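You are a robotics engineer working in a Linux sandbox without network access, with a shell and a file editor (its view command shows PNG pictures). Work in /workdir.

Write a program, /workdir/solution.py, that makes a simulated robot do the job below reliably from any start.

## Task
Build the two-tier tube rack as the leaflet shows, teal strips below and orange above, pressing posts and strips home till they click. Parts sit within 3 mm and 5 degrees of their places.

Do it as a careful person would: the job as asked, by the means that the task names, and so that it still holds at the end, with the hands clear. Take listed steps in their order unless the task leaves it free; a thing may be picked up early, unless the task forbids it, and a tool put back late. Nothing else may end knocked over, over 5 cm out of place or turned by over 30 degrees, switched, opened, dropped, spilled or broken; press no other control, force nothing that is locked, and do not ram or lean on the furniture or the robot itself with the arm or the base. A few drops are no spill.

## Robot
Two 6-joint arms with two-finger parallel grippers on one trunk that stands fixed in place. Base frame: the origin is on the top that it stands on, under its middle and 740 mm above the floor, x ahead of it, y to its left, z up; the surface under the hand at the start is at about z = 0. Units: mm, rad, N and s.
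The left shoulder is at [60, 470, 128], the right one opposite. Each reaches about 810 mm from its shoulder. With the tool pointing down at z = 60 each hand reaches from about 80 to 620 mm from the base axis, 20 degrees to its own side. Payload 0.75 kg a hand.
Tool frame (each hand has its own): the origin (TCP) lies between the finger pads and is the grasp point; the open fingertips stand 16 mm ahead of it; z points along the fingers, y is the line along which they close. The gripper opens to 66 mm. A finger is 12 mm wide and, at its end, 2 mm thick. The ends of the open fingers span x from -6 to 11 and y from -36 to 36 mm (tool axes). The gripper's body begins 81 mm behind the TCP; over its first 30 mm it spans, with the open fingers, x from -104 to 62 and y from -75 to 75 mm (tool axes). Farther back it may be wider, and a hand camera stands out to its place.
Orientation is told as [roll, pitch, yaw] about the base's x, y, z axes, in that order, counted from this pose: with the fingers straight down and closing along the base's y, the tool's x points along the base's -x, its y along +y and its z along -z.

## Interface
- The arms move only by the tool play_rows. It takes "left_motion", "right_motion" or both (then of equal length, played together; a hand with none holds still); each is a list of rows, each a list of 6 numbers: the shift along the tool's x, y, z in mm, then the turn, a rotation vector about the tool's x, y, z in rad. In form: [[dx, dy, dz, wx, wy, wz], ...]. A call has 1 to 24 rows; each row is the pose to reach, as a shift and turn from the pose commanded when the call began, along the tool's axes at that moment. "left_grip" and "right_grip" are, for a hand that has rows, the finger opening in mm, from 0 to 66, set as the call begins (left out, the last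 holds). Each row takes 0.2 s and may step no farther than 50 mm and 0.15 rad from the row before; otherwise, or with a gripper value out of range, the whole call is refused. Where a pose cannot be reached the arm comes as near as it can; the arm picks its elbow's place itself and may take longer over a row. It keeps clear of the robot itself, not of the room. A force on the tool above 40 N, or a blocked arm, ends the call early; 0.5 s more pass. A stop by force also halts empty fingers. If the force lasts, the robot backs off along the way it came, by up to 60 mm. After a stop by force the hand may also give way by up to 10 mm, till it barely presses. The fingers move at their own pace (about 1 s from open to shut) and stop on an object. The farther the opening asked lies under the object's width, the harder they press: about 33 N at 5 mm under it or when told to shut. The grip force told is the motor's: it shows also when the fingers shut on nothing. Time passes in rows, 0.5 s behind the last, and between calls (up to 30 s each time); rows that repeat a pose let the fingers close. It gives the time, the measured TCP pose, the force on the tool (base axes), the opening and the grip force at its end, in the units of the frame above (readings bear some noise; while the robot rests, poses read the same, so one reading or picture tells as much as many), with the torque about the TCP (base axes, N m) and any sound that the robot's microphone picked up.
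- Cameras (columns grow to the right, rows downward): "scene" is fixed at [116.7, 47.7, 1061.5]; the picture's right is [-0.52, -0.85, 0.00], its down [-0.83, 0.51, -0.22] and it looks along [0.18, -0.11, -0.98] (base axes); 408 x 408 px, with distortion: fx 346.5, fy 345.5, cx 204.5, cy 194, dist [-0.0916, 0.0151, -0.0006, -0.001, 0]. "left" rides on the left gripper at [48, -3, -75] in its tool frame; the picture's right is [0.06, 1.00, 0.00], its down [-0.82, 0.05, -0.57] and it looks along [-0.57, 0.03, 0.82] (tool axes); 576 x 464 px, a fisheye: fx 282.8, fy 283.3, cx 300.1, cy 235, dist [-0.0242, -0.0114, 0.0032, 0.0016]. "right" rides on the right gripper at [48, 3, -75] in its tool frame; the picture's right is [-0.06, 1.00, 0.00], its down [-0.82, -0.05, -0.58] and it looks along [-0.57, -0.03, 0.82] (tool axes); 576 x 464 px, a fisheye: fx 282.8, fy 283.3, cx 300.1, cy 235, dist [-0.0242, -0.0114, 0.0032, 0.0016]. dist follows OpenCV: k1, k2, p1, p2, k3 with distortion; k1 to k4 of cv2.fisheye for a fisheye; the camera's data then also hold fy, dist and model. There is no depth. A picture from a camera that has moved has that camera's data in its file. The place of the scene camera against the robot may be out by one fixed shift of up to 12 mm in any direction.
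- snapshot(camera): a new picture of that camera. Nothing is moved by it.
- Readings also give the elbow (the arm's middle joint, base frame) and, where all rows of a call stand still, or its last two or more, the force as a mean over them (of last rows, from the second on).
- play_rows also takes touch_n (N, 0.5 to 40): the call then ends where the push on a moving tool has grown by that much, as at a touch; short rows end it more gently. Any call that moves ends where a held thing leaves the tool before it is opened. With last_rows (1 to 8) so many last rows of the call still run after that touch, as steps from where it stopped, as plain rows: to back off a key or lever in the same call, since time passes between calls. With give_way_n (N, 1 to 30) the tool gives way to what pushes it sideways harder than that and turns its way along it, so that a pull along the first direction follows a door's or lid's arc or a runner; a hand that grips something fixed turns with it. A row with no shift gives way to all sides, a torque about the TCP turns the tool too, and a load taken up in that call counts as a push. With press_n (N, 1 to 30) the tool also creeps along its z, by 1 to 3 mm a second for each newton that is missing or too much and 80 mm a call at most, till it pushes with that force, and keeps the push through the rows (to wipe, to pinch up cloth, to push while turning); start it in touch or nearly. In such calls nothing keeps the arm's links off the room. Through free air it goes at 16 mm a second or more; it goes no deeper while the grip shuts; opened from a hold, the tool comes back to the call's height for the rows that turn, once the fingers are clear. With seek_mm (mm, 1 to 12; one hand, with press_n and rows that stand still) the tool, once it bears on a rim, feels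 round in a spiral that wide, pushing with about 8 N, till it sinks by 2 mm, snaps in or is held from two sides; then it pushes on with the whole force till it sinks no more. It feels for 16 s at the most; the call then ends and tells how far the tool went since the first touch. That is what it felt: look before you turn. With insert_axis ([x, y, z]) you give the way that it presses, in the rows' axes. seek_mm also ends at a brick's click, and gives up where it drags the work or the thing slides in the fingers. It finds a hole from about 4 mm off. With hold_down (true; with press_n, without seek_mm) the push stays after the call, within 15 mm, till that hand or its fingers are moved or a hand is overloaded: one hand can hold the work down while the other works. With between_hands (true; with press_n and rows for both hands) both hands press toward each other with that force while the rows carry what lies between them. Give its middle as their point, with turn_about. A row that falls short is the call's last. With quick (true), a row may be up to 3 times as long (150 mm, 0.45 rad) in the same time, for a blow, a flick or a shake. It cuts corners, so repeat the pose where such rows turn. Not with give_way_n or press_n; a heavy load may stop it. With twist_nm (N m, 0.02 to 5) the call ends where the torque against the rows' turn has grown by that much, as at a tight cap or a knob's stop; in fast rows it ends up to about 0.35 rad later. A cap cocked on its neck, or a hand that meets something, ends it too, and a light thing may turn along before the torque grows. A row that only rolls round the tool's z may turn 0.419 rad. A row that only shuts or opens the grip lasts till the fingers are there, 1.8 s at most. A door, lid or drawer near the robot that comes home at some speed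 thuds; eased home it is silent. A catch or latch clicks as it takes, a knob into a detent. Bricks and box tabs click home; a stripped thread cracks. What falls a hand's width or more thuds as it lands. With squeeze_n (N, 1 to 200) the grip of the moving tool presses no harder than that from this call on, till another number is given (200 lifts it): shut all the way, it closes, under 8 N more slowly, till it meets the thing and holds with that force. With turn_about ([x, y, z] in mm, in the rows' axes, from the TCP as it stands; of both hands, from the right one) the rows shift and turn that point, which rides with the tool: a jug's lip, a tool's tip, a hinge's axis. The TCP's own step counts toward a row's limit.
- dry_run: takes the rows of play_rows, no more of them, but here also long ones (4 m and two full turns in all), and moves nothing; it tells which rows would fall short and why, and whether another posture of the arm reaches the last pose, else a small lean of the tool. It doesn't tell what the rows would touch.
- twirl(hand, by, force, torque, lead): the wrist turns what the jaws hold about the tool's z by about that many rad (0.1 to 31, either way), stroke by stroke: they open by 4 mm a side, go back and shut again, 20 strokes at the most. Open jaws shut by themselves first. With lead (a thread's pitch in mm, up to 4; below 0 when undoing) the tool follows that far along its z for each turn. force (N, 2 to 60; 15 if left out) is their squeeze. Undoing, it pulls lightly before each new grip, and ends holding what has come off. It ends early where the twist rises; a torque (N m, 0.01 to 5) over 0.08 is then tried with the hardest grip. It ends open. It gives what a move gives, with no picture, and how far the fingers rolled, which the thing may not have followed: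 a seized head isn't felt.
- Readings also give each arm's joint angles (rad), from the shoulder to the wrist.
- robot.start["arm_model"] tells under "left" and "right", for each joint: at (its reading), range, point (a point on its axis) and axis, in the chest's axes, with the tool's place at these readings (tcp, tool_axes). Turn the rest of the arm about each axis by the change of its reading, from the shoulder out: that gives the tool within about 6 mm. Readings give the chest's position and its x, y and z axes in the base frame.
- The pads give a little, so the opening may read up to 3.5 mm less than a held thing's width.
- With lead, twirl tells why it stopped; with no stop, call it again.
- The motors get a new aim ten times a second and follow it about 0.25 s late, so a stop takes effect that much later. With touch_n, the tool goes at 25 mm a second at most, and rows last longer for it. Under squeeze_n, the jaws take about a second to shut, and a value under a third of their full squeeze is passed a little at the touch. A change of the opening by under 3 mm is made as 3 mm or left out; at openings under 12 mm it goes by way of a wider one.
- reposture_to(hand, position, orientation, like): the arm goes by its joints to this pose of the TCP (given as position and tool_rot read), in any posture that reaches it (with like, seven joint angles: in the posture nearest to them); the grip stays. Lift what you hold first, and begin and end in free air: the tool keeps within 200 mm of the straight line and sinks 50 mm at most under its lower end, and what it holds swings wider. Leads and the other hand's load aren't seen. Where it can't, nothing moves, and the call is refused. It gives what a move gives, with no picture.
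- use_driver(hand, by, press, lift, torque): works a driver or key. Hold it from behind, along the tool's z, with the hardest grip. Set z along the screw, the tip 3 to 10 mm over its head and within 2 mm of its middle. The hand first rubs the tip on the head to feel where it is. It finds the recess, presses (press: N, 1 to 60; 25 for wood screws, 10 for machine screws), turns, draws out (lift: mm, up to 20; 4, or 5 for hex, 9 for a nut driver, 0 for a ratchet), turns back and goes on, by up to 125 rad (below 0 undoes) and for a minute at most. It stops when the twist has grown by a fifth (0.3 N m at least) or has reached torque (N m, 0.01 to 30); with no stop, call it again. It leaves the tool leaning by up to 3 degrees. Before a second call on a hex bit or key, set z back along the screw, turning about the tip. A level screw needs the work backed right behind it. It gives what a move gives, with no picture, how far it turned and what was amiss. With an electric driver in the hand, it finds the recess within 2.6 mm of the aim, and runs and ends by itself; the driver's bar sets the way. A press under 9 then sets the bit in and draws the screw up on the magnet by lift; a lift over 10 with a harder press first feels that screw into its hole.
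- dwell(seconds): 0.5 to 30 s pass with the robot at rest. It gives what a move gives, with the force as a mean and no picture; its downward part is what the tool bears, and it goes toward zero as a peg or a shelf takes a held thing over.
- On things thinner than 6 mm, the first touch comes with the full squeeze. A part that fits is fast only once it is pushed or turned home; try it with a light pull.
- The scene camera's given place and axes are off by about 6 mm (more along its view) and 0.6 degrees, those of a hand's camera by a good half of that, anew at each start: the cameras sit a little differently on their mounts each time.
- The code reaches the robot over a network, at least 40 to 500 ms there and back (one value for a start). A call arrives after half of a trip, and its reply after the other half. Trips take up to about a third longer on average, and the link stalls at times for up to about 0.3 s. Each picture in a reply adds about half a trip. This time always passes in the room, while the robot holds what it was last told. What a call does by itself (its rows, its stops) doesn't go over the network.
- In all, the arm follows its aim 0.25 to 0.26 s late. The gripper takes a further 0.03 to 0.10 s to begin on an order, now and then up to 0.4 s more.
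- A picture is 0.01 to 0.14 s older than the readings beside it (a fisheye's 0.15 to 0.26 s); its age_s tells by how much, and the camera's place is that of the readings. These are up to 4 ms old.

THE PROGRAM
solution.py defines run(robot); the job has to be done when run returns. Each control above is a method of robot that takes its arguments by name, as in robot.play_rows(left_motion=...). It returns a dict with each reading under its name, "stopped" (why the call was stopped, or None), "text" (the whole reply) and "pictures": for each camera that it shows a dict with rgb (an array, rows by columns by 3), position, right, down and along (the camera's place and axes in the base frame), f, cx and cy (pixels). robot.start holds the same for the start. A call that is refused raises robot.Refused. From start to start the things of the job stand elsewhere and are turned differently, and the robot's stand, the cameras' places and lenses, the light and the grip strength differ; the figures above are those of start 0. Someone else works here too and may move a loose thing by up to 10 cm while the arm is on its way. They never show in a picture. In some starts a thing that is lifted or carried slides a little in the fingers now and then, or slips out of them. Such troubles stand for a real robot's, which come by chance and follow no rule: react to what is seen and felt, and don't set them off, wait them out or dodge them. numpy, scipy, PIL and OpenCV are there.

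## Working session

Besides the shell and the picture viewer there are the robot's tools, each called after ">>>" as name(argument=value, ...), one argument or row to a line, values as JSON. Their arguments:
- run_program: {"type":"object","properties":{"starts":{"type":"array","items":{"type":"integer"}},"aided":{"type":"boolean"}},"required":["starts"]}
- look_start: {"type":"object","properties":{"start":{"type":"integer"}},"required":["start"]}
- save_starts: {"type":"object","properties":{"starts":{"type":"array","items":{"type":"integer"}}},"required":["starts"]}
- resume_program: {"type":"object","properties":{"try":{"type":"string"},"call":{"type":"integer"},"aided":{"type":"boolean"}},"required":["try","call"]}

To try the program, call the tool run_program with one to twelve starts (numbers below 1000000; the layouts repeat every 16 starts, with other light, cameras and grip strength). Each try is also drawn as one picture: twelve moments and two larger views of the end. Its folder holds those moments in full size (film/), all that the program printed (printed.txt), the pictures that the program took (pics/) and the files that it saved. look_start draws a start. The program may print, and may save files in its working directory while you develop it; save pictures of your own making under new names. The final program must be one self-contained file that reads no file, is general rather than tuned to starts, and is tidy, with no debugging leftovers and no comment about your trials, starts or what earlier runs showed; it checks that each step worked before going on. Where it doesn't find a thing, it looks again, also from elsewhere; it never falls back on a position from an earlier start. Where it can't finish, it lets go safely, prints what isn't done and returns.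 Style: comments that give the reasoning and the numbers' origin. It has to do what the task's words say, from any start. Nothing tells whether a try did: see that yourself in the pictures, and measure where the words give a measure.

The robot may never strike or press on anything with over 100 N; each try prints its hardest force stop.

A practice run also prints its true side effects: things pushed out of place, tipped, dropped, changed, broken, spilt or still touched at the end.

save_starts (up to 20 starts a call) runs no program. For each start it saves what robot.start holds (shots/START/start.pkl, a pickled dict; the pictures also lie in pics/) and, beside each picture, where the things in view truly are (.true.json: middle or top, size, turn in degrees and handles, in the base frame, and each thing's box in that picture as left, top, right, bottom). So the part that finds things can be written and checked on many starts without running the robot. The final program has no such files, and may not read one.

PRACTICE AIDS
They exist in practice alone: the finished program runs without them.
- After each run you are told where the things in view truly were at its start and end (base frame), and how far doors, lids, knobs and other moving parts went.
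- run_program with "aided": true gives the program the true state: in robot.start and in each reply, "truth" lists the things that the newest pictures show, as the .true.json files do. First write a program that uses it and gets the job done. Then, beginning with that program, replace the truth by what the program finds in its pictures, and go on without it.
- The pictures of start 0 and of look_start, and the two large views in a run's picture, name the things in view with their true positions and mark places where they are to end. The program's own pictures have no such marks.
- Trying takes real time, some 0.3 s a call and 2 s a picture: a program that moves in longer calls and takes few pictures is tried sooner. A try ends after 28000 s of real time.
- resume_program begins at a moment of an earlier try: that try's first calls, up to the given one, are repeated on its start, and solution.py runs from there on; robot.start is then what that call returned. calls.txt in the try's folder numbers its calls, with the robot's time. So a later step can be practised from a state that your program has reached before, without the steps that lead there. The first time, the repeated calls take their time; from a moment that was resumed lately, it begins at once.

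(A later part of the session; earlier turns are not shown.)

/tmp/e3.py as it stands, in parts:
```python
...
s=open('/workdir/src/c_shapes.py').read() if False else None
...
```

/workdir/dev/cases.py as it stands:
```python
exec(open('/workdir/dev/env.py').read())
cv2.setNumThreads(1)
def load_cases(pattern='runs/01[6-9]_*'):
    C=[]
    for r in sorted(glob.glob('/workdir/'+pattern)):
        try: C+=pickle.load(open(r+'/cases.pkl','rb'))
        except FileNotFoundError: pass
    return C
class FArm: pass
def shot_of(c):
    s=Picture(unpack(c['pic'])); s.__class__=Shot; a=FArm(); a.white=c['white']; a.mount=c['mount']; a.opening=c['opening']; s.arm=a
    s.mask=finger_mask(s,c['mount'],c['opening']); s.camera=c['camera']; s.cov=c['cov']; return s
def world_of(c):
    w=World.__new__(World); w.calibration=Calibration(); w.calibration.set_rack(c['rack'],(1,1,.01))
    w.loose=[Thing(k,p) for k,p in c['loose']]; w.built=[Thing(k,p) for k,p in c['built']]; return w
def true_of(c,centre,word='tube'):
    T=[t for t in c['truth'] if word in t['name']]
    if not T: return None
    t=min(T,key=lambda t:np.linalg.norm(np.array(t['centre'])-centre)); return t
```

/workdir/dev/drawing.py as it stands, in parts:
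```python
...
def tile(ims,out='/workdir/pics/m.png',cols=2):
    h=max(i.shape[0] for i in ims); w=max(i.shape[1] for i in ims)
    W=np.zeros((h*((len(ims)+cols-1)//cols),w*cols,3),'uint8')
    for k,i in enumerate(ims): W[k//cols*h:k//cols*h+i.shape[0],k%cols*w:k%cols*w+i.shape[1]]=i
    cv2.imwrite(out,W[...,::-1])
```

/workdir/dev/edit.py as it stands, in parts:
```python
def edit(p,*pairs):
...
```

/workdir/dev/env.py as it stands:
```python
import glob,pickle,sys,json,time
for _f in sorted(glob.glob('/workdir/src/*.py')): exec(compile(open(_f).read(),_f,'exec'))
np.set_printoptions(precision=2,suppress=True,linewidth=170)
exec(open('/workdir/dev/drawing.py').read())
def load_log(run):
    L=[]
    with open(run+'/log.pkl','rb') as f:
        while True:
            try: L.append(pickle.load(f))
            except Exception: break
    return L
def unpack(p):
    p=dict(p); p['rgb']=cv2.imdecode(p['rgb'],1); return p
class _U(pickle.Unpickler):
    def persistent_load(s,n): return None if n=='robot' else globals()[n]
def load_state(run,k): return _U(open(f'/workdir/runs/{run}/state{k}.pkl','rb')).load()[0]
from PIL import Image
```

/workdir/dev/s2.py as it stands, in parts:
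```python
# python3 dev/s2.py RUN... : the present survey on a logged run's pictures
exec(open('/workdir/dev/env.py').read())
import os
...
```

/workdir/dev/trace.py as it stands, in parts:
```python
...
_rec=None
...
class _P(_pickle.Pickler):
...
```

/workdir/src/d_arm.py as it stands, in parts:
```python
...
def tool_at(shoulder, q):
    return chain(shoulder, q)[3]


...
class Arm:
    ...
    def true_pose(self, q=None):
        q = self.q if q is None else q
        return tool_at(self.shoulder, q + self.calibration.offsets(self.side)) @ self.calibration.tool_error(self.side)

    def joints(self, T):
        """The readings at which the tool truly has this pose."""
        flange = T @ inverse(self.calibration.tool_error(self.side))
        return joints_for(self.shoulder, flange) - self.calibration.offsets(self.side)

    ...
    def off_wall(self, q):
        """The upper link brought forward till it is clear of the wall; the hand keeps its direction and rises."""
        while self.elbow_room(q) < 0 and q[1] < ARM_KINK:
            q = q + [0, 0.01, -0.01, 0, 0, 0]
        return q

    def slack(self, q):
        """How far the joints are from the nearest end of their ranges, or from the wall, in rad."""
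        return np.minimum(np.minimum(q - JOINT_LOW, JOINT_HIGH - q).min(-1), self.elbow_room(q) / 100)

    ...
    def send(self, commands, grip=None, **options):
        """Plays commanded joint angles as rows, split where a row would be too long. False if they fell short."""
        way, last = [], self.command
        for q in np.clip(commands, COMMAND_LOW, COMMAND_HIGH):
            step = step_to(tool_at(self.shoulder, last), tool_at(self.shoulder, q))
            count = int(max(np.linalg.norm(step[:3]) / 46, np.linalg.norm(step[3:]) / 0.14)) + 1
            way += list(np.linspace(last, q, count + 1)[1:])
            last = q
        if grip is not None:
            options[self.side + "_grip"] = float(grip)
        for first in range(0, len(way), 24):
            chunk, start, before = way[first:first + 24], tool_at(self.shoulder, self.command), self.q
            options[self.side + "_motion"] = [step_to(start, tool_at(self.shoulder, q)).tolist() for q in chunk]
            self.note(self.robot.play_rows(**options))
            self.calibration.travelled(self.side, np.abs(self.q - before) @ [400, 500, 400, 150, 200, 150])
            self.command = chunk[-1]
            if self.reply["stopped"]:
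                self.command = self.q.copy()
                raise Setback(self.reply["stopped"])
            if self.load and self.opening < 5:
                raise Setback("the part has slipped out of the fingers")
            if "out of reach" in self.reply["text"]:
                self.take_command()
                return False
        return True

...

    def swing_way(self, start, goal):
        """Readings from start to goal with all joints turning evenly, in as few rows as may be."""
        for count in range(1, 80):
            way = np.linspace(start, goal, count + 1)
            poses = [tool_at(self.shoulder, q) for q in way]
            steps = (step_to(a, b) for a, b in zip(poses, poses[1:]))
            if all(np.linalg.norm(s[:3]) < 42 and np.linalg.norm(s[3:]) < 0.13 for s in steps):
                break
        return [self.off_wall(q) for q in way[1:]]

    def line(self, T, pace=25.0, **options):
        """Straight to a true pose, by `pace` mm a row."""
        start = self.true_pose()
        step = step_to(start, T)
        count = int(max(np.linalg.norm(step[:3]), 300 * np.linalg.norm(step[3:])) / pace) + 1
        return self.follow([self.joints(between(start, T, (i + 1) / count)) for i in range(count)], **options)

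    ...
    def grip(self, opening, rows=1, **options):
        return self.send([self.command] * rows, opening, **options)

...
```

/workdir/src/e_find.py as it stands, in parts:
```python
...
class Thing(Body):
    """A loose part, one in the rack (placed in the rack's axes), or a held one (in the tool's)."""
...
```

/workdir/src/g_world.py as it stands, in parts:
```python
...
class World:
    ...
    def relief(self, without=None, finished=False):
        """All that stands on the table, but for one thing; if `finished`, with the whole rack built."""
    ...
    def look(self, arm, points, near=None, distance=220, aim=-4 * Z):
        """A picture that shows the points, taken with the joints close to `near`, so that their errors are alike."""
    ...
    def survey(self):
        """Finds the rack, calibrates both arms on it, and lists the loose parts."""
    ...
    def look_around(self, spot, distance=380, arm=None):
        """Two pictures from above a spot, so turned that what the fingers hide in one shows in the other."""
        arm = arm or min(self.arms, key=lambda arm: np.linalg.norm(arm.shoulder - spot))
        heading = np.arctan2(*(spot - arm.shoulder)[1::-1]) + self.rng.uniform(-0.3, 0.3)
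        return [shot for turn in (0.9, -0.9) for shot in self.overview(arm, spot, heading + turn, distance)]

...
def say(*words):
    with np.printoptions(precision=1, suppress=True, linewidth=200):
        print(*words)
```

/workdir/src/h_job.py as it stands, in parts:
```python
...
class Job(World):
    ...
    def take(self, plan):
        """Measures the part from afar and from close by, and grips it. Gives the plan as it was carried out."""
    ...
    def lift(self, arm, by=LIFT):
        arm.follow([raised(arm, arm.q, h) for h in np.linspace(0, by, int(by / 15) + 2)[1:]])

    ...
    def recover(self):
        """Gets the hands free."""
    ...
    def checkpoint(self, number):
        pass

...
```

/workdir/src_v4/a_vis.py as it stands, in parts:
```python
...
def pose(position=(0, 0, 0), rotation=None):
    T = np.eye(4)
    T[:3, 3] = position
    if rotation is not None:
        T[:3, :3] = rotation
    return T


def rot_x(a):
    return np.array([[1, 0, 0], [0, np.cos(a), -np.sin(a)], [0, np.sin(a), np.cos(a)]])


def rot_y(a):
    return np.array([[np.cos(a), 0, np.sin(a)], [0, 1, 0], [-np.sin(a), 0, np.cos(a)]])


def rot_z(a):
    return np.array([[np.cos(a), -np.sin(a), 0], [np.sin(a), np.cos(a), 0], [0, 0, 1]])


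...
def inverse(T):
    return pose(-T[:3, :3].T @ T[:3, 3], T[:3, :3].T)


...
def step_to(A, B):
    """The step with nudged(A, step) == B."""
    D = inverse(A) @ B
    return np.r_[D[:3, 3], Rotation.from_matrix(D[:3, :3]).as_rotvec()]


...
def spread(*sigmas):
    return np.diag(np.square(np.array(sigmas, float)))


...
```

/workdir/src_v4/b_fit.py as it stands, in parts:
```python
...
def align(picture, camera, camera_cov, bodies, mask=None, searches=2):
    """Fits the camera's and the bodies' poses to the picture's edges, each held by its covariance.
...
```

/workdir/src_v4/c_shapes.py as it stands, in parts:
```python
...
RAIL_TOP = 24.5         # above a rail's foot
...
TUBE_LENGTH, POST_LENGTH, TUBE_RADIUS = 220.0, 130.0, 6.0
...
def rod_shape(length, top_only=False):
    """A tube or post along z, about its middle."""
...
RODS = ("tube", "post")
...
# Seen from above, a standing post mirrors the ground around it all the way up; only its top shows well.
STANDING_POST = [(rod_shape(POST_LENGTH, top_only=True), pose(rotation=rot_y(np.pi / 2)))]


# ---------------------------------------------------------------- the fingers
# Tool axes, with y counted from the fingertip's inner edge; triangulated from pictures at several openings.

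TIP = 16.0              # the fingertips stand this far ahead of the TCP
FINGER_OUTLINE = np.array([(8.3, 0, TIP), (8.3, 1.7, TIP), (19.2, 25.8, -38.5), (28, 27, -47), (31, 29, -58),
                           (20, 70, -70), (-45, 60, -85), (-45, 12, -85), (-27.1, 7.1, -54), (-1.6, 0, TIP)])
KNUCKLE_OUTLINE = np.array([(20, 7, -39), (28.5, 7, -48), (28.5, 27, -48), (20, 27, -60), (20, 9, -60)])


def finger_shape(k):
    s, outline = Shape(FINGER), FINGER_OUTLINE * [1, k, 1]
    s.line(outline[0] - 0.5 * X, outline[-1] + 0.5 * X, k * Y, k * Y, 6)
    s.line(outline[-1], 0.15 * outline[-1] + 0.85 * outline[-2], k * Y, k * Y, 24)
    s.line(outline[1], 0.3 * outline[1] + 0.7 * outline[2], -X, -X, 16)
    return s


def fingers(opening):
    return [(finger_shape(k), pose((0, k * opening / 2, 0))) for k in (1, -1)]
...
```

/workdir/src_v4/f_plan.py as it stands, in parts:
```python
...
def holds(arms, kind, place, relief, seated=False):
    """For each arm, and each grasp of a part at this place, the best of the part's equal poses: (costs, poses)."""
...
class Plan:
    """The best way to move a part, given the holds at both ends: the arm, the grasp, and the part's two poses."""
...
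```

View /workdir/pics/m.png

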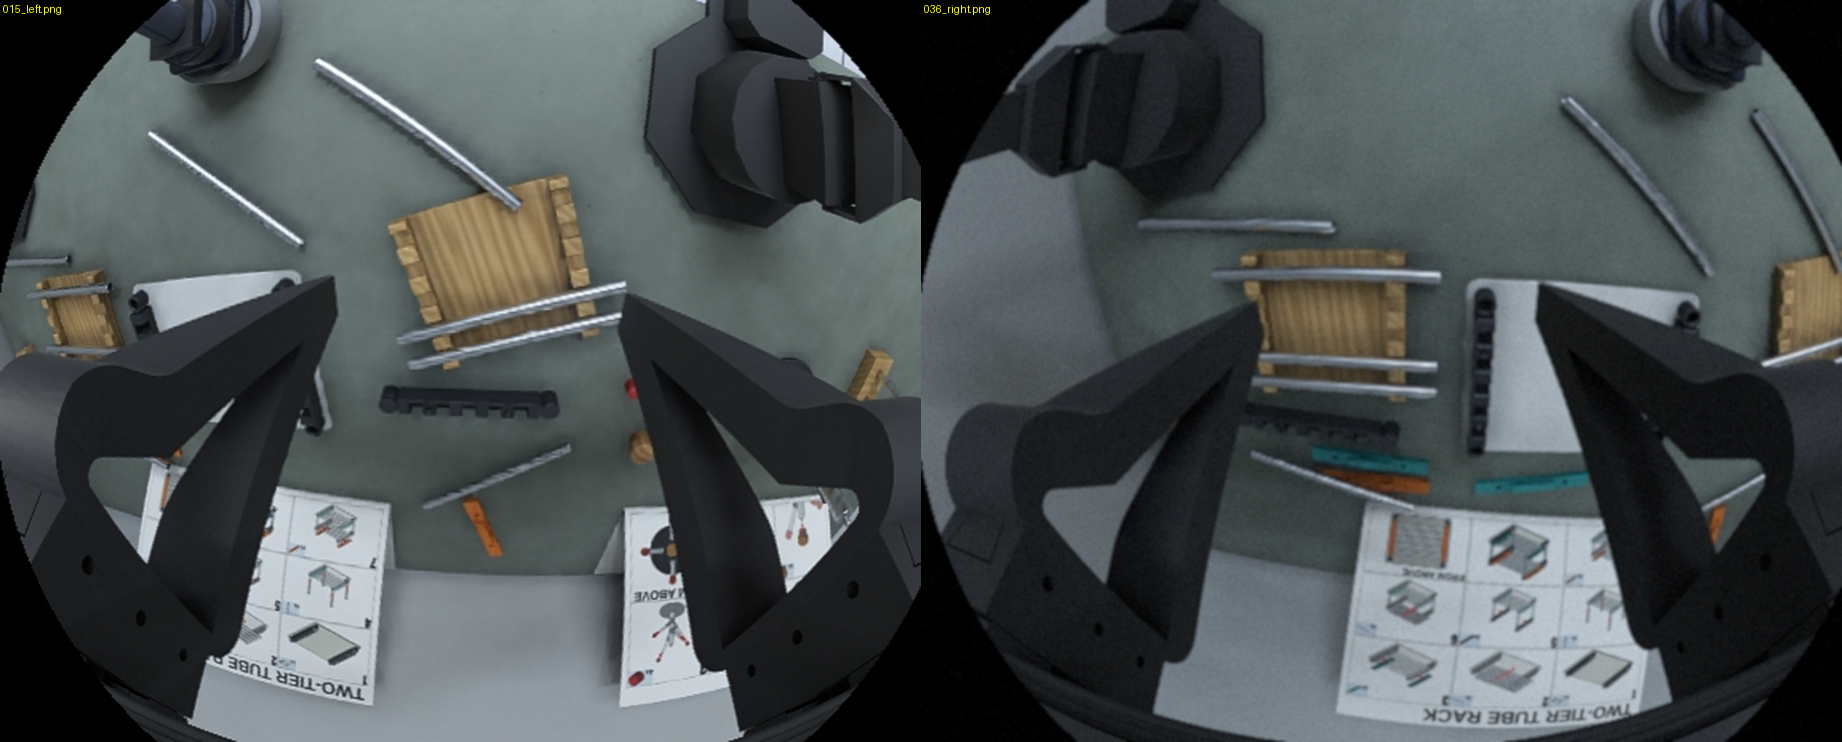

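```bash
cd /workdir && sed -n 1,94p src/c_shapes.py; grep -n "^def \|^class \|    def " src/a_vis.py src/b_fit.py; sed -n '/^class Body/,/^def /p' src/b_fit.py; sed -n '/^def align/,$p' src/b_fit.py
```

```text
# ---------------------------------------------------------------- the kit
# Sizes in mm, measured in close pictures of the parts. The rack's axes: x along the tubes, y along
# the rails, z up from the table under its middle.

PLATE_TOP = 6.0
RAIL_X = 105.0          # the rails' middle lines
RAIL_TOP = 24.5         # above a rail's foot
POCKET_FLOOR = 11.6
POCKET_PITCH = 28.0
POST_Y = 87.0
PIN_Y = 42.0
POST_FOOT = 6.0         # a post's lower end, in its socket and in the wooden block alike
UPPER_FOOT = 118.0      # an upper rail's foot
TUBE_LENGTH, POST_LENGTH, TUBE_RADIUS = 220.0, 130.0, 6.0


def plate_shape():
    s, a, b, r, z = Shape(WHITE), 122.0, 104.0, 12.7, PLATE_TOP
    s.box((-a, r - b, 0), (a, b - r, z))
    s.box((r - a, -b, 0), (a - r, b, z))
    for k in (1, -1):
        s.line((k * a, r - b, z), (k * a, b - r, z), -k * X, -3 * Z, 30)
        s.line((r - a, k * b, z), (a - r, k * b, z), -k * Y, -3 * Z, 40)
    for i, (u, v) in enumerate([(1, 1), (-1, 1), (-1, -1), (1, -1)]):
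        s.arc((u * (a - r), v * (b - r), z), r, (-1, 0), (0, -3), 4, span=(i * np.pi / 2, (i + 1) * np.pi / 2))
    return s


def rail_shape(upper):
    """A rail with its back wall towards +x. An upper one stands on its bosses, whose sockets face down."""
    s, side, wall, end, top, floor = Shape(BLACK), 9.93, 5.93, 75.6, RAIL_TOP, POCKET_FLOOR
    foot, boss_top = (1.5, 24.6) if upper else (0.0, 20.0)
    s.box((-side, -end, foot), (side, end, floor))
    s.box((wall, -end, foot), (side, end, top))
    ys = np.r_[-end, np.add.outer(np.arange(-2, 3) * POCKET_PITCH, [-6.57, 6.57]).ravel(), end]
    for a, b in ys.reshape(-1, 2):
        s.box((-side, a, foot), (side, b, top))
        s.line((-side, a + 1, top), (-side, b - 1, top), X, -Z, 3)
    for a, b in ys[1:-1].reshape(-1, 2):
        s.line((-side, a + 1, floor), (-side, b - 1, floor), X, -Z, 3)
        s.line((wall, a + 1, top), (wall, b - 1, top), X, -Z, 3, RECESS)
        for y, k in ((a, -1), (b, 1)):
            s.line((1 - side, y, top), (wall - 1, y, top), k * Y, -Z, 3, RECESS)
            s.line((-side, y, floor + 1), (-side, y, top - 1), k * Y, X, 2, RECESS)
    s.line((side, -end, top), (side, end, top), -X, -Z, 26)
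    for k in (1, -1):
        s.line((k * side, -end, foot), (k * side, end, foot), Z, -k * X, 26)
        s.line((-side, k * end, top), (side, k * end, top), -k * Y, -Z, 5)
        for x in (side, -side):
            s.line((x, k * end, 3), (x, k * end, top - 2), -k * Y, -np.sign(x) * X, 3)
        s.cylinder(0, k * POST_Y, 10.05, 0, boss_top, 5)
        s.arc((0, k * POST_Y, boss_top), 10.05, (-1, 0), (0, -1), 18)
        s.arc((0, k * POST_Y, 0), 10.05, (0, 1), (-1, 0), 18)
        if not upper:
            s.arc((0, k * POST_Y, boss_top), 7.4, (1, 0), (0, -1), 10, RECESS)
        s.cylinder(0, k * PIN_Y, 2.6, top - 1, 32.0, 2)
    return s


def strip_shape(hue):
    """A strip along y, with the rib that serves as its handle."""
    s = Shape(hue)
    for a, b, low, top, n in ((9.95, 72.0, 1.5, 8.1, 26), (5.6, 27.8, 7.0, 13.7, 10)):
        s.box((-a, -b, low), (a, b, top))
        for k in (1, -1):
            s.line((k * a, -b, top), (k * a, b, top), -k * X, -Z, n, CREASE)
            s.line((1 - a, k * b, top), (a - 1, k * b, top), -k * Y, -Z, int(a * 0.8), CREASE)
    for k in (1, -1):
        s.line((k * 9.95, -72, 1.5), (k * 9.95, 72, 1.5), 6.6 * Z, -k * X, 13)
        s.line((-9, k * 72, 1.5), (9, k * 72, 1.5), 6.6 * Z, -k * Y, 4)
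        s.arc((0, k * PIN_Y, 8.1), 3.0, (1, 0), (0, -1), 10, RECESS)
    return s


def rod_shape(length, top_only=False):
    """A tube or post along z, about its middle."""
    s = Shape(STEEL)
    s.cylinder(0, 0, TUBE_RADIUS, -length / 2, length / 2, 0 if top_only else int(length / 5))
    for k in (1,) if top_only else (1, -1):
        s.arc((0, 0, k * length / 2), TUBE_RADIUS, (0, -k), (-1, 0), 16)
        s.arc((0, 0, k * length / 2), 5.35, (1, 0), (0, -k), 16, RECESS)
    return s


def sleeve_shape(length):
    """A rod in the rack, a little too thick: it also blots out the rack's edges right beside it."""
    s = Shape(STEEL)
    s.cylinder(0, 0, TUBE_RADIUS + 1.5, -length / 2 - 1.5, length / 2 + 1.5)
    return s


PLATE, LOWER_RAIL, UPPER_RAIL = plate_shape(), rail_shape(False), rail_shape(True)
src/a_vis.py:9:def pose(position=(0, 0, 0), rotation=None):
src/a_vis.py:17:def rot_x(a):
src/a_vis.py:21:def rot_y(a):
src/a_vis.py:25:def rot_z(a):
src/a_vis.py:29:def rot_vec(w):
src/a_vis.py:33:def inverse(T):
src/a_vis.py:37:def apply(T, points):
src/a_vis.py:43:def shifted(T, by):
src/a_vis.py:49:def nudged(T, step):
src/a_vis.py:54:def step_to(A, B):
src/a_vis.py:60:def unit(v):
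src/a_vis.py:65:def grid_of(*axes):
src/a_vis.py:69:def spread(*sigmas):
src/a_vis.py:75:class Picture:
src/a_vis.py:78:    def __init__(self, data):
src/a_vis.py:89:    def pixels(self, points):
src/a_vis.py:106:    def inside(self, uv, margin=3):
src/a_vis.py:113:    def colours(self, uv, image=None):
src/b_fit.py:12:class Shape:
src/b_fit.py:15:    def __init__(self, material):
src/b_fit.py:22:    def box(self, low, high):
src/b_fit.py:25:    def cylinder(self, x, y, radius, bottom, top, points=0):
src/b_fit.py:30:    def _add(self, *columns):
src/b_fit.py:35:    def line(self, a, b, main, other, points, kind=OUTLINE):
src/b_fit.py:39:    def arc(self, middle, radius, main, other, points, kind=OUTLINE, span=(0, 2 * np.pi)):
src/b_fit.py:47:    def edges_from(self, eye):
src/b_fit.py:60:    def hits(self, eye, rays, shrink=0.2):
src/b_fit.py:88:class Body:
src/b_fit.py:95:    def __init__(self, pieces, place, cov=None, carried=False, traced=True):
src/b_fit.py:105:def contrast(material, behind, kind, folded):
src/b_fit.py:127:def visible_edges(picture, camera, bodies, mask=None, inset=BAND_INSET):
src/b_fit.py:190:def edge_strength(picture, edges, reach):
src/b_fit.py:209:def edge_peaks(strength):
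src/b_fit.py:220:def best_step(moves, worth, weight, offset, start, rng):
src/b_fit.py:246:def nearest_peaks(weight, offset, shift, blur):
src/b_fit.py:254:def shares_found(across, found):
src/b_fit.py:261:def align(picture, camera, camera_cov, bodies, mask=None, searches=2):
class Body:
    """Shapes that move as one, with their pose and its covariance (steps as in `nudged`).

    A body that is `carried` has its pose in the camera's axes. One with no covariance stays where it
    is, and one that is not `traced` only hides others.
    """

    def __init__(self, pieces, place, cov=None, carried=False, traced=True):
        self.pieces, self.place, self.cov = pieces, place, cov
        self.carried, self.traced = carried, traced
        self.seen = self.support = self.firmness = self.evidence = 0


GREY = np.full(3, 1 / 3)
HUE = {TEAL: np.array([-1.0, 0.5, 0.5]), ORANGE: np.array([1.0, -0.3, -0.7])}


def contrast(material, behind, kind, folded):
def align(picture, camera, camera_cov, bodies, mask=None, searches=2):
    """Fits the camera's and the bodies' poses to the picture's edges, each held by its covariance.

    The bodies are changed in place. Returns the camera's pose and the covariance of all steps, the
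    camera's first.
    """
    covs = [camera_cov] + [np.zeros((6, 6)) if b.cov is None else b.cov for b in bodies]
    root = np.diag([0.0] * 6 * len(covs) + [BAND_DOUBT])
    for i, cov in enumerate(covs):
        values, vectors = np.linalg.eigh(cov)
        root[6 * i:6 * i + 6, 6 * i:6 * i + 6] = vectors * np.sqrt(np.maximum(values, 0))
    root = root[:, np.abs(root).sum(0) > 0]
    priors = [camera] + [b.place for b in bodies]
    state, rng = np.zeros(root.shape[1]), np.random.default_rng(0)
    normal = np.eye(len(state))
    for turn in range(searches + 2):
        edges = visible_edges(picture, camera, bodies, mask, BAND_INSET + root[-1] @ state)
        if len(edges["uv"]) < 8:
            for body in bodies:
                body.seen = body.support = body.firmness = body.evidence = 0
            break
        moves = edges["moves"] @ root
        doubt = np.percentile(np.linalg.norm(moves, axis=1), 98)
        reach = int(np.clip(2.5 * doubt / (1 + turn), 5, 45)) if turn < searches else 5
        weight, offset = edge_peaks(edge_strength(picture, edges, reach))
        step = best_step(moves, edges["worth"], weight, offset, state, rng) if turn < searches else np.zeros(len(state))
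        for blur in (1.5, 1.2, 1.0, 1.0):
            target, trust = nearest_peaks(weight, offset, moves @ step, blur)
            # Neighbouring points err alike, so each counts as if it were good to 1 pixel only.
            weighted = moves * (trust * edges["worth"])[:, None]
            normal = weighted.T @ moves + np.eye(len(state))
            step = np.linalg.solve(normal, target @ weighted - state)
        state = state + step
        poses = [nudged(T, s) for T, s in zip(priors, (root[:-1] @ state).reshape(-1, 6))]
        camera = poses[0]
        for i, body in enumerate(bodies):
            mine = edges["owner"] == i
            body.place, body.seen, body.evidence = poses[1 + i], int(mine.sum()), trust[mine] @ edges["worth"][mine]
            body.support, body.firmness = shares_found(edges["across"][mine], trust[mine] > 0.25)
    return camera, root @ np.linalg.solve(normal, root.T)
```

```bash
cd /workdir && cat dev/build.py; sed -n '/# ---- development only/,$p' solution.py; cat dev/edit.py
```

```text
import sys,glob,argparse
# python3 dev/build.py [--final] [--last STEP] [--resume RUN STEP] [extra files] -> solution.py
a=argparse.ArgumentParser(); a.add_argument('extra',nargs='*'); a.add_argument('--last',type=int,default=99); a.add_argument('--resume',nargs=2); a.add_argument('--final',action='store_true'); a=a.parse_args()
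s=''.join(open(p).read() for p in sorted(glob.glob('/workdir/src/*.py'))+a.extra)
if not a.final:
    s+=open('/workdir/dev/trace.py').read()+f"_LAST={a.last}\n_RESUME={(a.resume[0],int(a.resume[1])) if a.resume else None}\n"
open('/workdir/solution.py','w').write(s); compile(s,'solution.py','exec')
# ---- development only: record all calls, keep checkpoints, draw the fits
import pickle as _pickle, os as _os, time as _time
class _Recorder:
    def __init__(s,robot):
        s._r=robot; s._f=open('log.pkl','wb'); s.Refused=robot.Refused; s.start=robot.start; s.n=0; s._save('start',{},robot.start)
    def _save(s,name,kw,r):
        r=dict(r)
        if r.get('pictures'): r['pictures']={k:dict(v,rgb=cv2.imencode('.png',np.asarray(v['rgb']))[1]) for k,v in r['pictures'].items()}
        _pickle.dump((name,kw,r),s._f); s._f.flush()
    def __getattr__(s,name):
        def call(**kw):
            r=getattr(s._r,name)(**kw); s.n+=1; s._save(name,kw,r)
            if r.get('stopped') or 'out of reach' in r.get('text',''): say('  #STOP',r.get('stopped'),[l for l in r['text'].split('\n') if 'reach' in l or 'stop' in l])
            return r
        return call
_dbg=open('debug.txt','w',buffering=1)
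_rec=None
def say(*words):
    with np.printoptions(precision=1, suppress=True, linewidth=250, legacy='1.25'):
        print(_rec.n,*words,file=_dbg)
class _P(_pickle.Pickler):
    def persistent_id(s,o):
        if o is _rec: return 'robot'
        if isinstance(o,type) and globals().get(o.__name__) is o: return o.__name__
class _U(_pickle.Unpickler):
    def persistent_load(s,n): return _rec if n=='robot' else globals()[n]
def _checkpoint(job,number):
    say('checkpoint',number,'cpu',round(_time.process_time()))
    with open(f'state{number}.pkl','wb') as f: _P(f,2).dump((job,_rec.n))
    if number==_LAST: raise StopIteration
Job.checkpoint=_checkpoint
_align=align
def align(picture,camera,camera_cov,bodies,mask=None,searches=2):
    cam,cov=_align(picture,camera,camera_cov,bodies,mask,searches)
    if _rec.n>58 and searches==3:
        im=cv2.resize(np.clip(picture.rgb/255,0,1)**0.75*255,None,fx=1.5,fy=1.5,interpolation=cv2.INTER_CUBIC).clip(0,255).astype('uint8')
        e=visible_edges(picture,cam,bodies,mask)
        if len(e['uv']):
            w,o=edge_peaks(edge_strength(picture,e,5)); t,tr=nearest_peaks(w,o,np.zeros(len(w)),1.0)
            for u,a,q in zip(e['uv'],e['across'],tr):
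                c=(u+0.5)*1.5-0.5; d=a[::-1]*[1,-1]*1.5
                cv2.line(im,tuple(((c-d)*16).astype(int).tolist()),tuple(((c+d)*16).astype(int).tolist()),(0,255,0) if q>0.25 else (255,0,0),1,cv2.LINE_AA,4)
        _k=[0]
        while _os.path.exists(f'fit{_rec.n:04d}_{_k[0]}.jpg'): _k[0]+=1
        cv2.imwrite(f'fit{_rec.n:04d}_{_k[0]}.jpg',im[...,::-1],[cv2.IMWRITE_JPEG_QUALITY,88])
    return cam,cov
_run=run
def run(robot):
    global _rec
    cv2.setNumThreads(1)
    _rec=_Recorder(robot)
    try:
        if _RESUME and not robot.start.get('clock')==0:
            job,_rec.n=_U(open(f'/workdir/runs/{_RESUME[0]}/state{_RESUME[1]}.pkl','rb')).load()
            job.build(); job.withdraw()
        else: _run(_rec)
    except StopIteration: pass
    except Failed as e: say('FAILED',e)
    except Exception:
        import traceback; say('CRASH',traceback.format_exc()); raise
    import resource; say('end cpu',round(_time.process_time()),'MB',resource.getrusage(resource.RUSAGE_SELF).ru_maxrss//1000)
_LAST=99
_RESUME=None
def edit(p,*pairs):
    p='/workdir/src/'+p; s=open(p).read()
    for a,b in pairs:
        key=a[0] if isinstance(a,tuple) else a
        if s.count(key)!=1: print('!!! NOT APPLIED',p,repr(key[:70]),s.count(key)); continue
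        if isinstance(a,tuple):
            i=s.index(a[0]); j=s.index(a[1],i) if a[1] else len(s); s=s[:i]+b+s[j:]
        else: s=s.replace(a,b)
    open(p,'w').write(s)
```

```bash
cd /workdir && python3 - <<'E'
exec(open('/workdir/dev/edit.py').read())
edit('c_shapes.py',
("""STANDING_POST = [(rod_shape(POST_LENGTH, top_only=True), pose(rotation=rot_y(np.pi / 2)))]
""","""STANDING_POST = [(rod_shape(POST_LENGTH, top_only=True), pose(rotation=rot_y(np.pi / 2)))]

# After a fall, a strip or a rail may rest on another side of its cross-section: (half width, height) of its
# corners, and the rolls about its length at which its middle of mass is over a side.
SECTIONS = {"strip": ([(9.95, 0), (9.95, 8.1), (5.6, 13.7)], (0, 90, -90, 128, -128, 180)),
            "rail": ([(9.95, 0), (9.95, RAIL_TOP)], (0, 90, -90))}


def resting_ways(kind, place):
    \"\"\"The ways in which a part may lie where it would lie upright at this place: (roll, place, cross-section's corners).\"\"\"
    if kind in RODS:
        return [(0, place, None)]
    half, rolls = SECTIONS[kind.split()[-1]]
    ways = []
    for roll in np.radians(rolls):
        corners = np.array([(0, k * y, z) for y, z in half for k in (1, -1)]) @ rot_x(roll).T
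        shift = -np.array([0, (corners[:, 1].min() + corners[:, 1].max()) / 2, corners[:, 2].min()])
        for turn in (0, np.pi) if kind == "rail" else (0,):     # a rail's pockets may face either way
            ways.append((roll, place @ pose(shift, rot_x(roll) @ rot_z(turn)), corners + shift))
    return ways
"""))
E
cat > dev/v16.py <<'E'
exec(open('/workdir/dev/cases.py').read())
def sides(c):
    shot=shot_of(c); w=world_of(c); kind=c['kind']; p=c.get('after',c['place']); p=pose(p[:3,3]*[1,1,0],rot_z(np.arctan2(p[1,0],p[0,0])))
    out=[]
    for roll,place,_ in resting_ways(kind,p):
        turn=np.kron(np.eye(2),place[:3,:3].T@p[:3,:3])
        t=Thing(kind,place,turn@spread(4,5,2,0.02,0.02,0.03)@turn.T)
        align(shot, shot.camera, np.zeros((6, 6)), [t], shot.mask, 2)
        out.append((int(round(np.degrees(roll))),round(t.support,2),round(t.evidence)))
    return out
if __name__=='__main__':
  for c in load_cases('runs/019_start5[0347]'):
    if c['what']=='refit' and c['kind'] not in RODS and c['args']==(True,) and (c['run'][-2:]!='50' or c['n']<300): print(c['run'][-2:],c['n'],c['kind'][:4],*['%d:%.2f/%d'%o for o in sides(c)])
E
python3 dev/v16.py
```

```text
50 235 teal 0:0.98/87 90:0.23/17 -90:0.17/8 128:0.39/15 -128:0.43/19 180:0.00/0
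50 270 teal 0:0.95/80 90:0.26/20 -90:0.21/11 128:0.52/26 -128:0.65/31 180:1.00/33
50 287 teal 0:0.98/90 90:0.34/16 -90:0.21/17 128:0.44/18 -128:0.48/25 180:1.00/28
53 196 teal 0:1.00/100 90:0.41/24 -90:0.48/22 128:0.50/23 -128:0.49/22 180:0.00/0
53 234 teal 0:0.95/79 90:0.26/18 -90:0.22/17 128:0.42/20 -128:0.34/17 180:0.00/0
53 403 rail 0:0.59/76 0:0.52/68 90:0.38/54 90:0.33/34 -90:0.35/23 -90:0.26/28
53 473 rail 0:0.72/75 0:0.56/55 90:0.41/40 90:0.37/28 -90:0.36/26 -90:0.41/38
53 663 oran 0:0.98/97 90:0.43/21 -90:0.40/21 128:0.43/21 -128:0.47/22 180:0.00/0
53 707 oran 0:0.96/95 90:0.38/24 -90:0.42/27 128:0.48/23 -128:0.49/24 180:0.00/0
53 733 oran 0:0.37/34 90:0.33/29 -90:0.43/35 128:0.52/27 -128:0.50/25 180:0.00/0
53 758 oran 0:0.36/38 90:0.66/32 -90:0.61/44 128:0.52/28 -128:0.49/21 180:0.53/13
53 775 oran 0:0.96/96 90:0.30/27 -90:0.47/22 128:0.53/26 -128:0.65/25 180:1.00/29
54 193 teal 0:0.82/77 90:0.30/15 -90:0.26/21 128:0.82/33 -128:0.40/21 180:1.00/29
54 225 teal 0:0.78/69 90:0.13/12 -90:0.23/8 128:0.35/16 -128:0.79/27 180:1.00/27
54 244 teal 0:0.95/95 90:0.34/23 -90:0.38/25 128:0.43/20 -128:0.53/26 180:1.00/33
57 183 teal 0:1.00/94 90:0.40/27 -90:0.29/26 128:0.70/30 -128:0.55/25 180:0.88/28
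57 212 teal 0:0.92/90 90:0.45/29 -90:0.19/17 128:0.61/22 -128:0.41/20 180:0.88/29
57 398 rail 0:0.72/78 0:0.47/53 90:0.30/30 90:0.34/26 -90:0.35/30 -90:0.44/54
57 411 rail 0:0.63/71 0:0.51/56 90:0.23/22 90:0.33/25 -90:0.30/31 -90:0.45/61
57 443 rail 0:0.67/70 0:0.39/45 90:0.41/44 90:0.25/25 -90:0.41/26 -90:0.33/29
57 623 oran 0:0.98/97 90:0.42/26 -90:0.46/24 128:0.58/20 -128:0.50/25 180:0.00/0
57 659 oran 0:0.83/79 90:0.33/18 -90:0.23/19 128:0.78/36 -128:0.37/19 180:0.98/44
```

```bash
cd /workdir && cat > dev/x_drop.py <<'E'


def drop_rolled(job, thing, roll, height):
    starts = holds(job.arms, thing.kind, thing.place, job.relief(thing))
    plan = Plan(thing, starts, starts)
    if plan.cost > 6:
        return None
    plan = job.take(plan)
    arm = plan.arm
    job.lift(arm, height)
    part = arm.true_pose() @ arm.load.place
    goals = [part @ pose(rotation=rot_x(k * roll)) @ inverse(arm.load.place) for k in (1, -1)]
    goal = max(goals, key=lambda T: arm.slack(arm.joints(T)))
    say("DROP", thing.kind, round(np.degrees(roll)), arm.slack(arm.joints(goal)))
    arm.line(goal, hold=1)
    arm.load = None
    arm.grip(50, 4)
    job.lift(arm, 60)
    return arm, plan.source


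def run(robot):
    job = Job(robot)
    job.survey()
    job.checkpoint(0)
    rolls = iter([0.9, 0.8, 1.0, 0.9, 1.0, 1.1])
    for thing in [t for t in job.loose if t.kind not in RODS]:
        try:
            done = drop_rolled(job, thing, next(rolls), 55)
            if done:
                arm, place = done
                job.look_around(place[:3, 3], 300, arm)
                for k in (1, -1):
                    shot = job.look(arm, Thing(thing.kind, place).line(5), None, 200, 30 * (0.3 * k * place[:3, 1] - Z))
                    with open(f"drop{_rec.n}.pkl", "wb") as f:
                        _P(f, 2).dump((thing.kind, place, shot))
                job.loose.append(Thing(thing.kind, place))
        except Setback as e:
            say("SETBACK", e)
            job.recover()
E
python3 dev/build.py dev/x_drop.py
```

```text
(no output)
```

>>> run_program(
  starts=[53,57,51],
  aided=true,
)

```text
start 53: the program crashed; ended at 250 s after 127 calls; force stops 0; side effects: none; picture: runs/020_start53/film.png
truly, at the start (base frame, mm): white rack base middle [366.0, 17.0, 20.0], turned -89.0 degrees; long bright tube middle [211.0, 281.0, 6.0], turned 93.0 degrees; long bright tube middle [288.0, 276.0, 22.0], turned -94.0 degrees; long bright tube middle [319.0, 274.0, 22.0], turned -94.0 degrees; long bright tube middle [173.0, 287.0, 6.0], turned -94.0 degrees; long bright tube middle [523.0, 333.0, 18.0], turned 93.0 degrees; long bright tube middle [491.0, -295.0, 6.0], turned 85.0 degrees; long bright tube middle [284.0, -245.0, 22.0], turned -87.0 degrees; long bright tube middle [152.0, -101.0, 6.0], turned -116.0 degrees; long bright tube middle [220.0, -360.0, 6.0], turned -94.0 degrees; long bright tube middle [377.0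, -240.0, 22.0], turned -87.0 degrees; black side rail middle [439.0, 262.0, 17.0], turned -3.0 degrees; black side rail middle [436.0, -264.0, 17.0], turned -2.0 degrees; short bright post middle [287.0, -414.0, 71.0], turned 79.0 degrees; short bright post middle [332.0, -422.0, 71.0], turned 79.0 degrees; short bright post middle [377.0, -431.0, 71.0], turned 79.0 degrees
truly, at the end (base frame, mm): white rack base middle [366.0, 17.0, 20.0], turned -89.0 degrees; long bright tube middle [211.0, 281.0, 6.0], turned 93.0 degrees; long bright tube middle [288.0, 276.0, 22.0], turned -94.0 degrees; long bright tube middle [319.0, 274.0, 22.0], turned -94.0 degrees; long bright tube middle [173.0, 287.0, 6.0], turned -94.0 degrees; long bright tube middle [523.0, 333.0, 18.0], turned 93.0 degrees; long bright tube middle [491.0, -295.0, 6.0], turned 85.0 degrees; long bright tube middle [284.0, -245.0, 22.0], turned -87.0 degrees; long bright tube middle [152.0, -101.0, 6.0], turned -116.0 degrees; long bright tube middle [220.0, -360.0, 6.0], turned -94.0 degrees; long bright tube middle [377.0, -240.0, 22.0], turned -87.0 degrees; black side rail middle [421.0, 266.0, 17.0], turned -3.0 degrees; black side rail middle [430.0, -267.0, 17.0], turned -11.0 degrees; short bright post middle [287.0, -414.0, 71.0], turned 79.0 degrees; short bright post middle [332.0, -422.0, 71.0], turned 79.0 degrees; short bright post middle [377.0, -431.0, 71.0], turned 79.0 degrees
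Traceback (most recent call last):
  File "solution.py", line 2359, in run
    else: _run(_rec)
          ~~~~^^^^^^
  File "solution.py", line 2290, in run
    done = drop_rolled(job, thing, next(rolls), 55)
  File "solution.py", line 2276, in drop_rolled
    arm.line(goal, hold=1)
    ~~~~~~~~^^^^^^^^^^^^^^
  File "solution.py", line 873, in line
    return self.follow([self.joints(between(start, T, (i + 1) / count)) for i in range(count)], **options)
           ~~~~~~~~~~~^^^^^^^^^^^^^^^^^^^^^^^^^^^^^^^^^^^^^^^^^^^^^^^^^^^^^^^^^^^^^^^^^^^^^^^^^^^^^^^^^^^^
  File "solution.py", line 843, in follow
    done = self.send(commands + commands[-1:] * hold, grip, **options)
  File "solution.py", line 823, in send
    self.note(self.robot.play_rows(**options))
              ~~~~~~~~~~~~~~~~~~~~^^^^^^^^^^^
  File "solution.py", line 2315, in call
    r=getattr(s._r,name)(**kw); s.n+=1; s._save(name,kw,r)
Refused: row 11 steps farther than a row can; nothing moved

start 57: the program crashed; ended at 146 s after 75 calls; force stops 0; side effects: tr strip1 is still touched; picture: runs/020_start57/film.png
truly, at the start (base frame, mm): white rack base middle [351.0, -16.0, 20.0], turned 177.0 degrees; long bright tube middle [248.0, 270.0, 22.0], turned -90.0 degrees; long bright tube middle [501.0, 226.0, 6.0], turned -88.0 degrees; long bright tube middle [310.0, 270.0, 22.0], turned -90.0 degrees; long bright tube middle [423.0, 284.0, 6.0], turned 96.0 degrees; long bright tube middle [372.0, 270.0, 22.0], turned -90.0 degrees; long bright tube middle [161.0, -185.0, 6.0], turned 95.0 degrees; long bright tube middle [214.0, -303.0, 6.0], turned -92.0 degrees; long bright tube middle [310.0, -270.0, 22.0], turned -90.0 degrees; long bright tube middle [574.0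, -346.0, 6.0], turned 122.0 degrees; long bright tube middle [372.0, -270.0, 22.0], turned -90.0 degrees; black side rail middle [172.0, 262.0, 17.0], turned -174.0 degrees; black side rail middle [434.0, -289.0, 17.0], turned 2.0 degrees; short bright post middle [293.0, -483.0, 71.0], turned 106.0 degrees; short bright post middle [337.0, -471.0, 71.0], turned 106.0 degrees; short bright post middle [382.0, -458.0, 71.0], turned 106.0 degrees
truly, at the end (base frame, mm): white rack base middle [351.0, -16.0, 20.0], turned 177.0 degrees; long bright tube middle [248.0, 270.0, 22.0], turned -90.0 degrees; long bright tube middle [501.0, 226.0, 6.0], turned -88.0 degrees; long bright tube middle [310.0, 270.0, 22.0], turned -90.0 degrees; long bright tube middle [423.0, 284.0, 6.0], turned 96.0 degrees; long bright tube middle [372.0, 270.0, 22.0], turned -90.0 degrees; long bright tube middle [161.0, -185.0, 6.0], turned 95.0 degrees; long bright tube middle [214.0, -303.0, 6.0], turned -92.0 degrees; long bright tube middle [310.0, -270.0, 22.0], turned -90.0 degrees; long bright tube middle [574.0, -346.0, 6.0], turned 122.0 degrees; long bright tube middle [372.0, -270.0, 22.0], turned -90.0 degrees; black side rail middle [172.0, 262.0, 17.0], turned -174.0 degrees; black side rail middle [434.0, -289.0, 17.0], turned 2.0 degrees; short bright post middle [426.0, -446.0, 71.0], turned 106.0 degrees; teal locking strip middle [621.0, 293.0, 7.0], turned -86.0 degrees; teal locking strip middle [549.0, -188.0, 58.0], turned 173.0 degrees
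Traceback (most recent call last):
  File "solution.py", line 2359, in run
    else: _run(_rec)
          ~~~~^^^^^^
  File "solution.py", line 2290, in run
    done = drop_rolled(job, thing, next(rolls), 55)
  File "solution.py", line 2276, in drop_rolled
    arm.line(goal, hold=1)
    ~~~~~~~~^^^^^^^^^^^^^^
  File "solution.py", line 873, in line
    return self.follow([self.joints(between(start, T, (i + 1) / count)) for i in range(count)], **options)
           ~~~~~~~~~~~^^^^^^^^^^^^^^^^^^^^^^^^^^^^^^^^^^^^^^^^^^^^^^^^^^^^^^^^^^^^^^^^^^^^^^^^^^^^^^^^^^^^
  File "solution.py", line 843, in follow
    done = self.send(commands + commands[-1:] * hold, grip, **options)
  File "solution.py", line 823, in send
    self.note(self.robot.play_rows(**options))
              ~~~~~~~~~~~~~~~~~~~~^^^^^^^^^^^
  File "solution.py", line 2315, in call
    r=getattr(s._r,name)(**kw); s.n+=1; s._save(name,kw,r)
Refused: row 10 steps farther than a row can; nothing moved

start 51: the program ran to its end; ended at 289 s after 155 calls; force stops 0; side effects: none; picture: runs/020_start51/film.png
truly, at the start (base frame, mm): white rack base middle [386.0, 9.0, 20.0], turned -87.0 degrees; long bright tube middle [252.0, 294.0, 22.0], turned -85.0 degrees; long bright tube middle [543.0, 161.0, 11.0], turned 101.0 degrees; long bright tube middle [314.0, 299.0, 22.0], turned -85.0 degrees; long bright tube middle [181.0, 180.0, 6.0], turned -77.0 degrees; long bright tube middle [375.0, 305.0, 22.0], turned -85.0 degrees; long bright tube middle [263.0, -244.0, 22.0], turned -102.0 degrees; long bright tube middle [293.0, -251.0, 22.0], turned -102.0 degrees; long bright tube middle [324.0, -257.0, 22.0], turned -102.0 degrees; long bright tube middle [486.0, -378.0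, 6.0], turned -93.0 degrees; long bright tube middle [287.0, -499.0, 6.0], turned 169.0 degrees; black side rail middle [444.0, 280.0, 17.0], turned 0.0 degrees; black side rail middle [167.0, -238.0, 17.0], turned -17.0 degrees; short bright post middle [289.0, -408.0, 71.0], turned 90.0 degrees; short bright post middle [335.0, -407.0, 71.0], turned 90.0 degrees; short bright post middle [381.0, -407.0, 71.0], turned 90.0 degrees
truly, at the end (base frame, mm): white rack base middle [386.0, 9.0, 20.0], turned -87.0 degrees; long bright tube middle [252.0, 294.0, 22.0], turned -85.0 degrees; long bright tube middle [509.0, 148.0, 6.0], turned 103.0 degrees; long bright tube middle [314.0, 299.0, 22.0], turned -85.0 degrees; long bright tube middle [181.0, 180.0, 6.0], turned -77.0 degrees; long bright tube middle [375.0, 305.0, 22.0], turned -85.0 degrees; long bright tube middle [263.0, -244.0, 22.0], turned -102.0 degrees; long bright tube middle [293.0, -251.0, 22.0], turned -102.0 degrees; long bright tube middle [324.0, -257.0, 22.0], turned -102.0 degrees; long bright tube middle [486.0, -378.0, 6.0], turned -93.0 degrees; long bright tube middle [287.0, -499.0, 6.0], turned 169.0 degrees; black side rail middle [444.0, 280.0, 17.0], turned 0.0 degrees; black side rail middle [49.0, -204.0, 11.0], turned -17.0 degrees; short bright post middle [289.0, -408.0, 71.0], turned 90.0 degrees; short bright post middle [335.0, -407.0, 71.0], turned 90.0 degrees; short bright post middle [381.0, -407.0, 71.0], turned 90.0 degrees
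```

```bash
cd /workdir && python3 - <<'E'
exec(open('/workdir/dev/edit.py').read())
edit('d_arm.py',
(("            step = step_to(tool_at(self.shoulder, last), tool_at(self.shoulder, q))\n","            last = q\n        if grip is not None"),
"            way += list(self.in_rows(last, q, 46, 0.14))\n"),
(("    def swing_way(self, start, goal):","    def line(self, T"),
'''    def in_rows(self, start, goal, shift, turn):
        """Joint angles up to the goal, all turning evenly, in as few rows as keep within this shift and turn."""
        for count in range(1, 120):
            way = np.linspace(start, goal, count + 1)
            poses = [tool_at(self.shoulder, q) for q in way]
            steps = (step_to(a, b) for a, b in zip(poses, poses[1:]))
            if all(np.linalg.norm(s[:3]) < shift and np.linalg.norm(s[3:]) < turn for s in steps):
                break
        return way[1:]

    def swing_way(self, start, goal):
        return [self.off_wall(q) for q in self.in_rows(start, goal, 42, 0.13)]

'''))
E
cat > dev/drops.py <<'E'
exec(open('/workdir/dev/env.py').read())
cv2.setNumThreads(1)
def drops(pattern):
    out=[]
    for f in sorted(glob.glob('/workdir/runs/'+pattern+'/drop*.pkl'),key=lambda f:(f.split('/')[-2],int(f.split('drop')[-1][:-4]))):
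        out.append((f.split('/')[-2][-2:]+':'+f.split('drop')[-1][:-4],)+_U(open(f,'rb')).load())
    return out
if __name__=='__main__':
    D=drops(sys.argv[1]); ims=[]
    for name,kind,place,shot in D[::2]:
        im=(np.clip(shot.rgb/255,0,1)**0.7*255).astype('uint8')[:400,100:500].copy(); cv2.putText(im,name,(3,14),0,0.5,(255,255,0)); ims.append(im)
    tile(ims,cols=4)
E
grep -h "DROP\|SETBACK" runs/020_*/debug.txt; python3 dev/drops.py '020_*'
```

```text
53 DROP teal strip 52 0.3468710059759109
73 DROP teal strip 46 -0.1989032433607303
94 DROP orange strip 57 -0.08026597093617971
114 DROP orange strip 52 0.5815460639239123
134 DROP rail 57 0.5400951062874464
154 SETBACK the fingers did not get down beside the part
54 DROP teal strip 52 0.30340765703649364
79 DROP teal strip 46 0.4718106853192736
94 SETBACK a orange strip is no longer where it was
104 DROP rail 57 0.1718526825279807
126 DROP rail 63 -0.23493992396814356
52 DROP teal strip 52 0.4807399656086776
74 DROP teal strip 46 -0.18443252091036122
```

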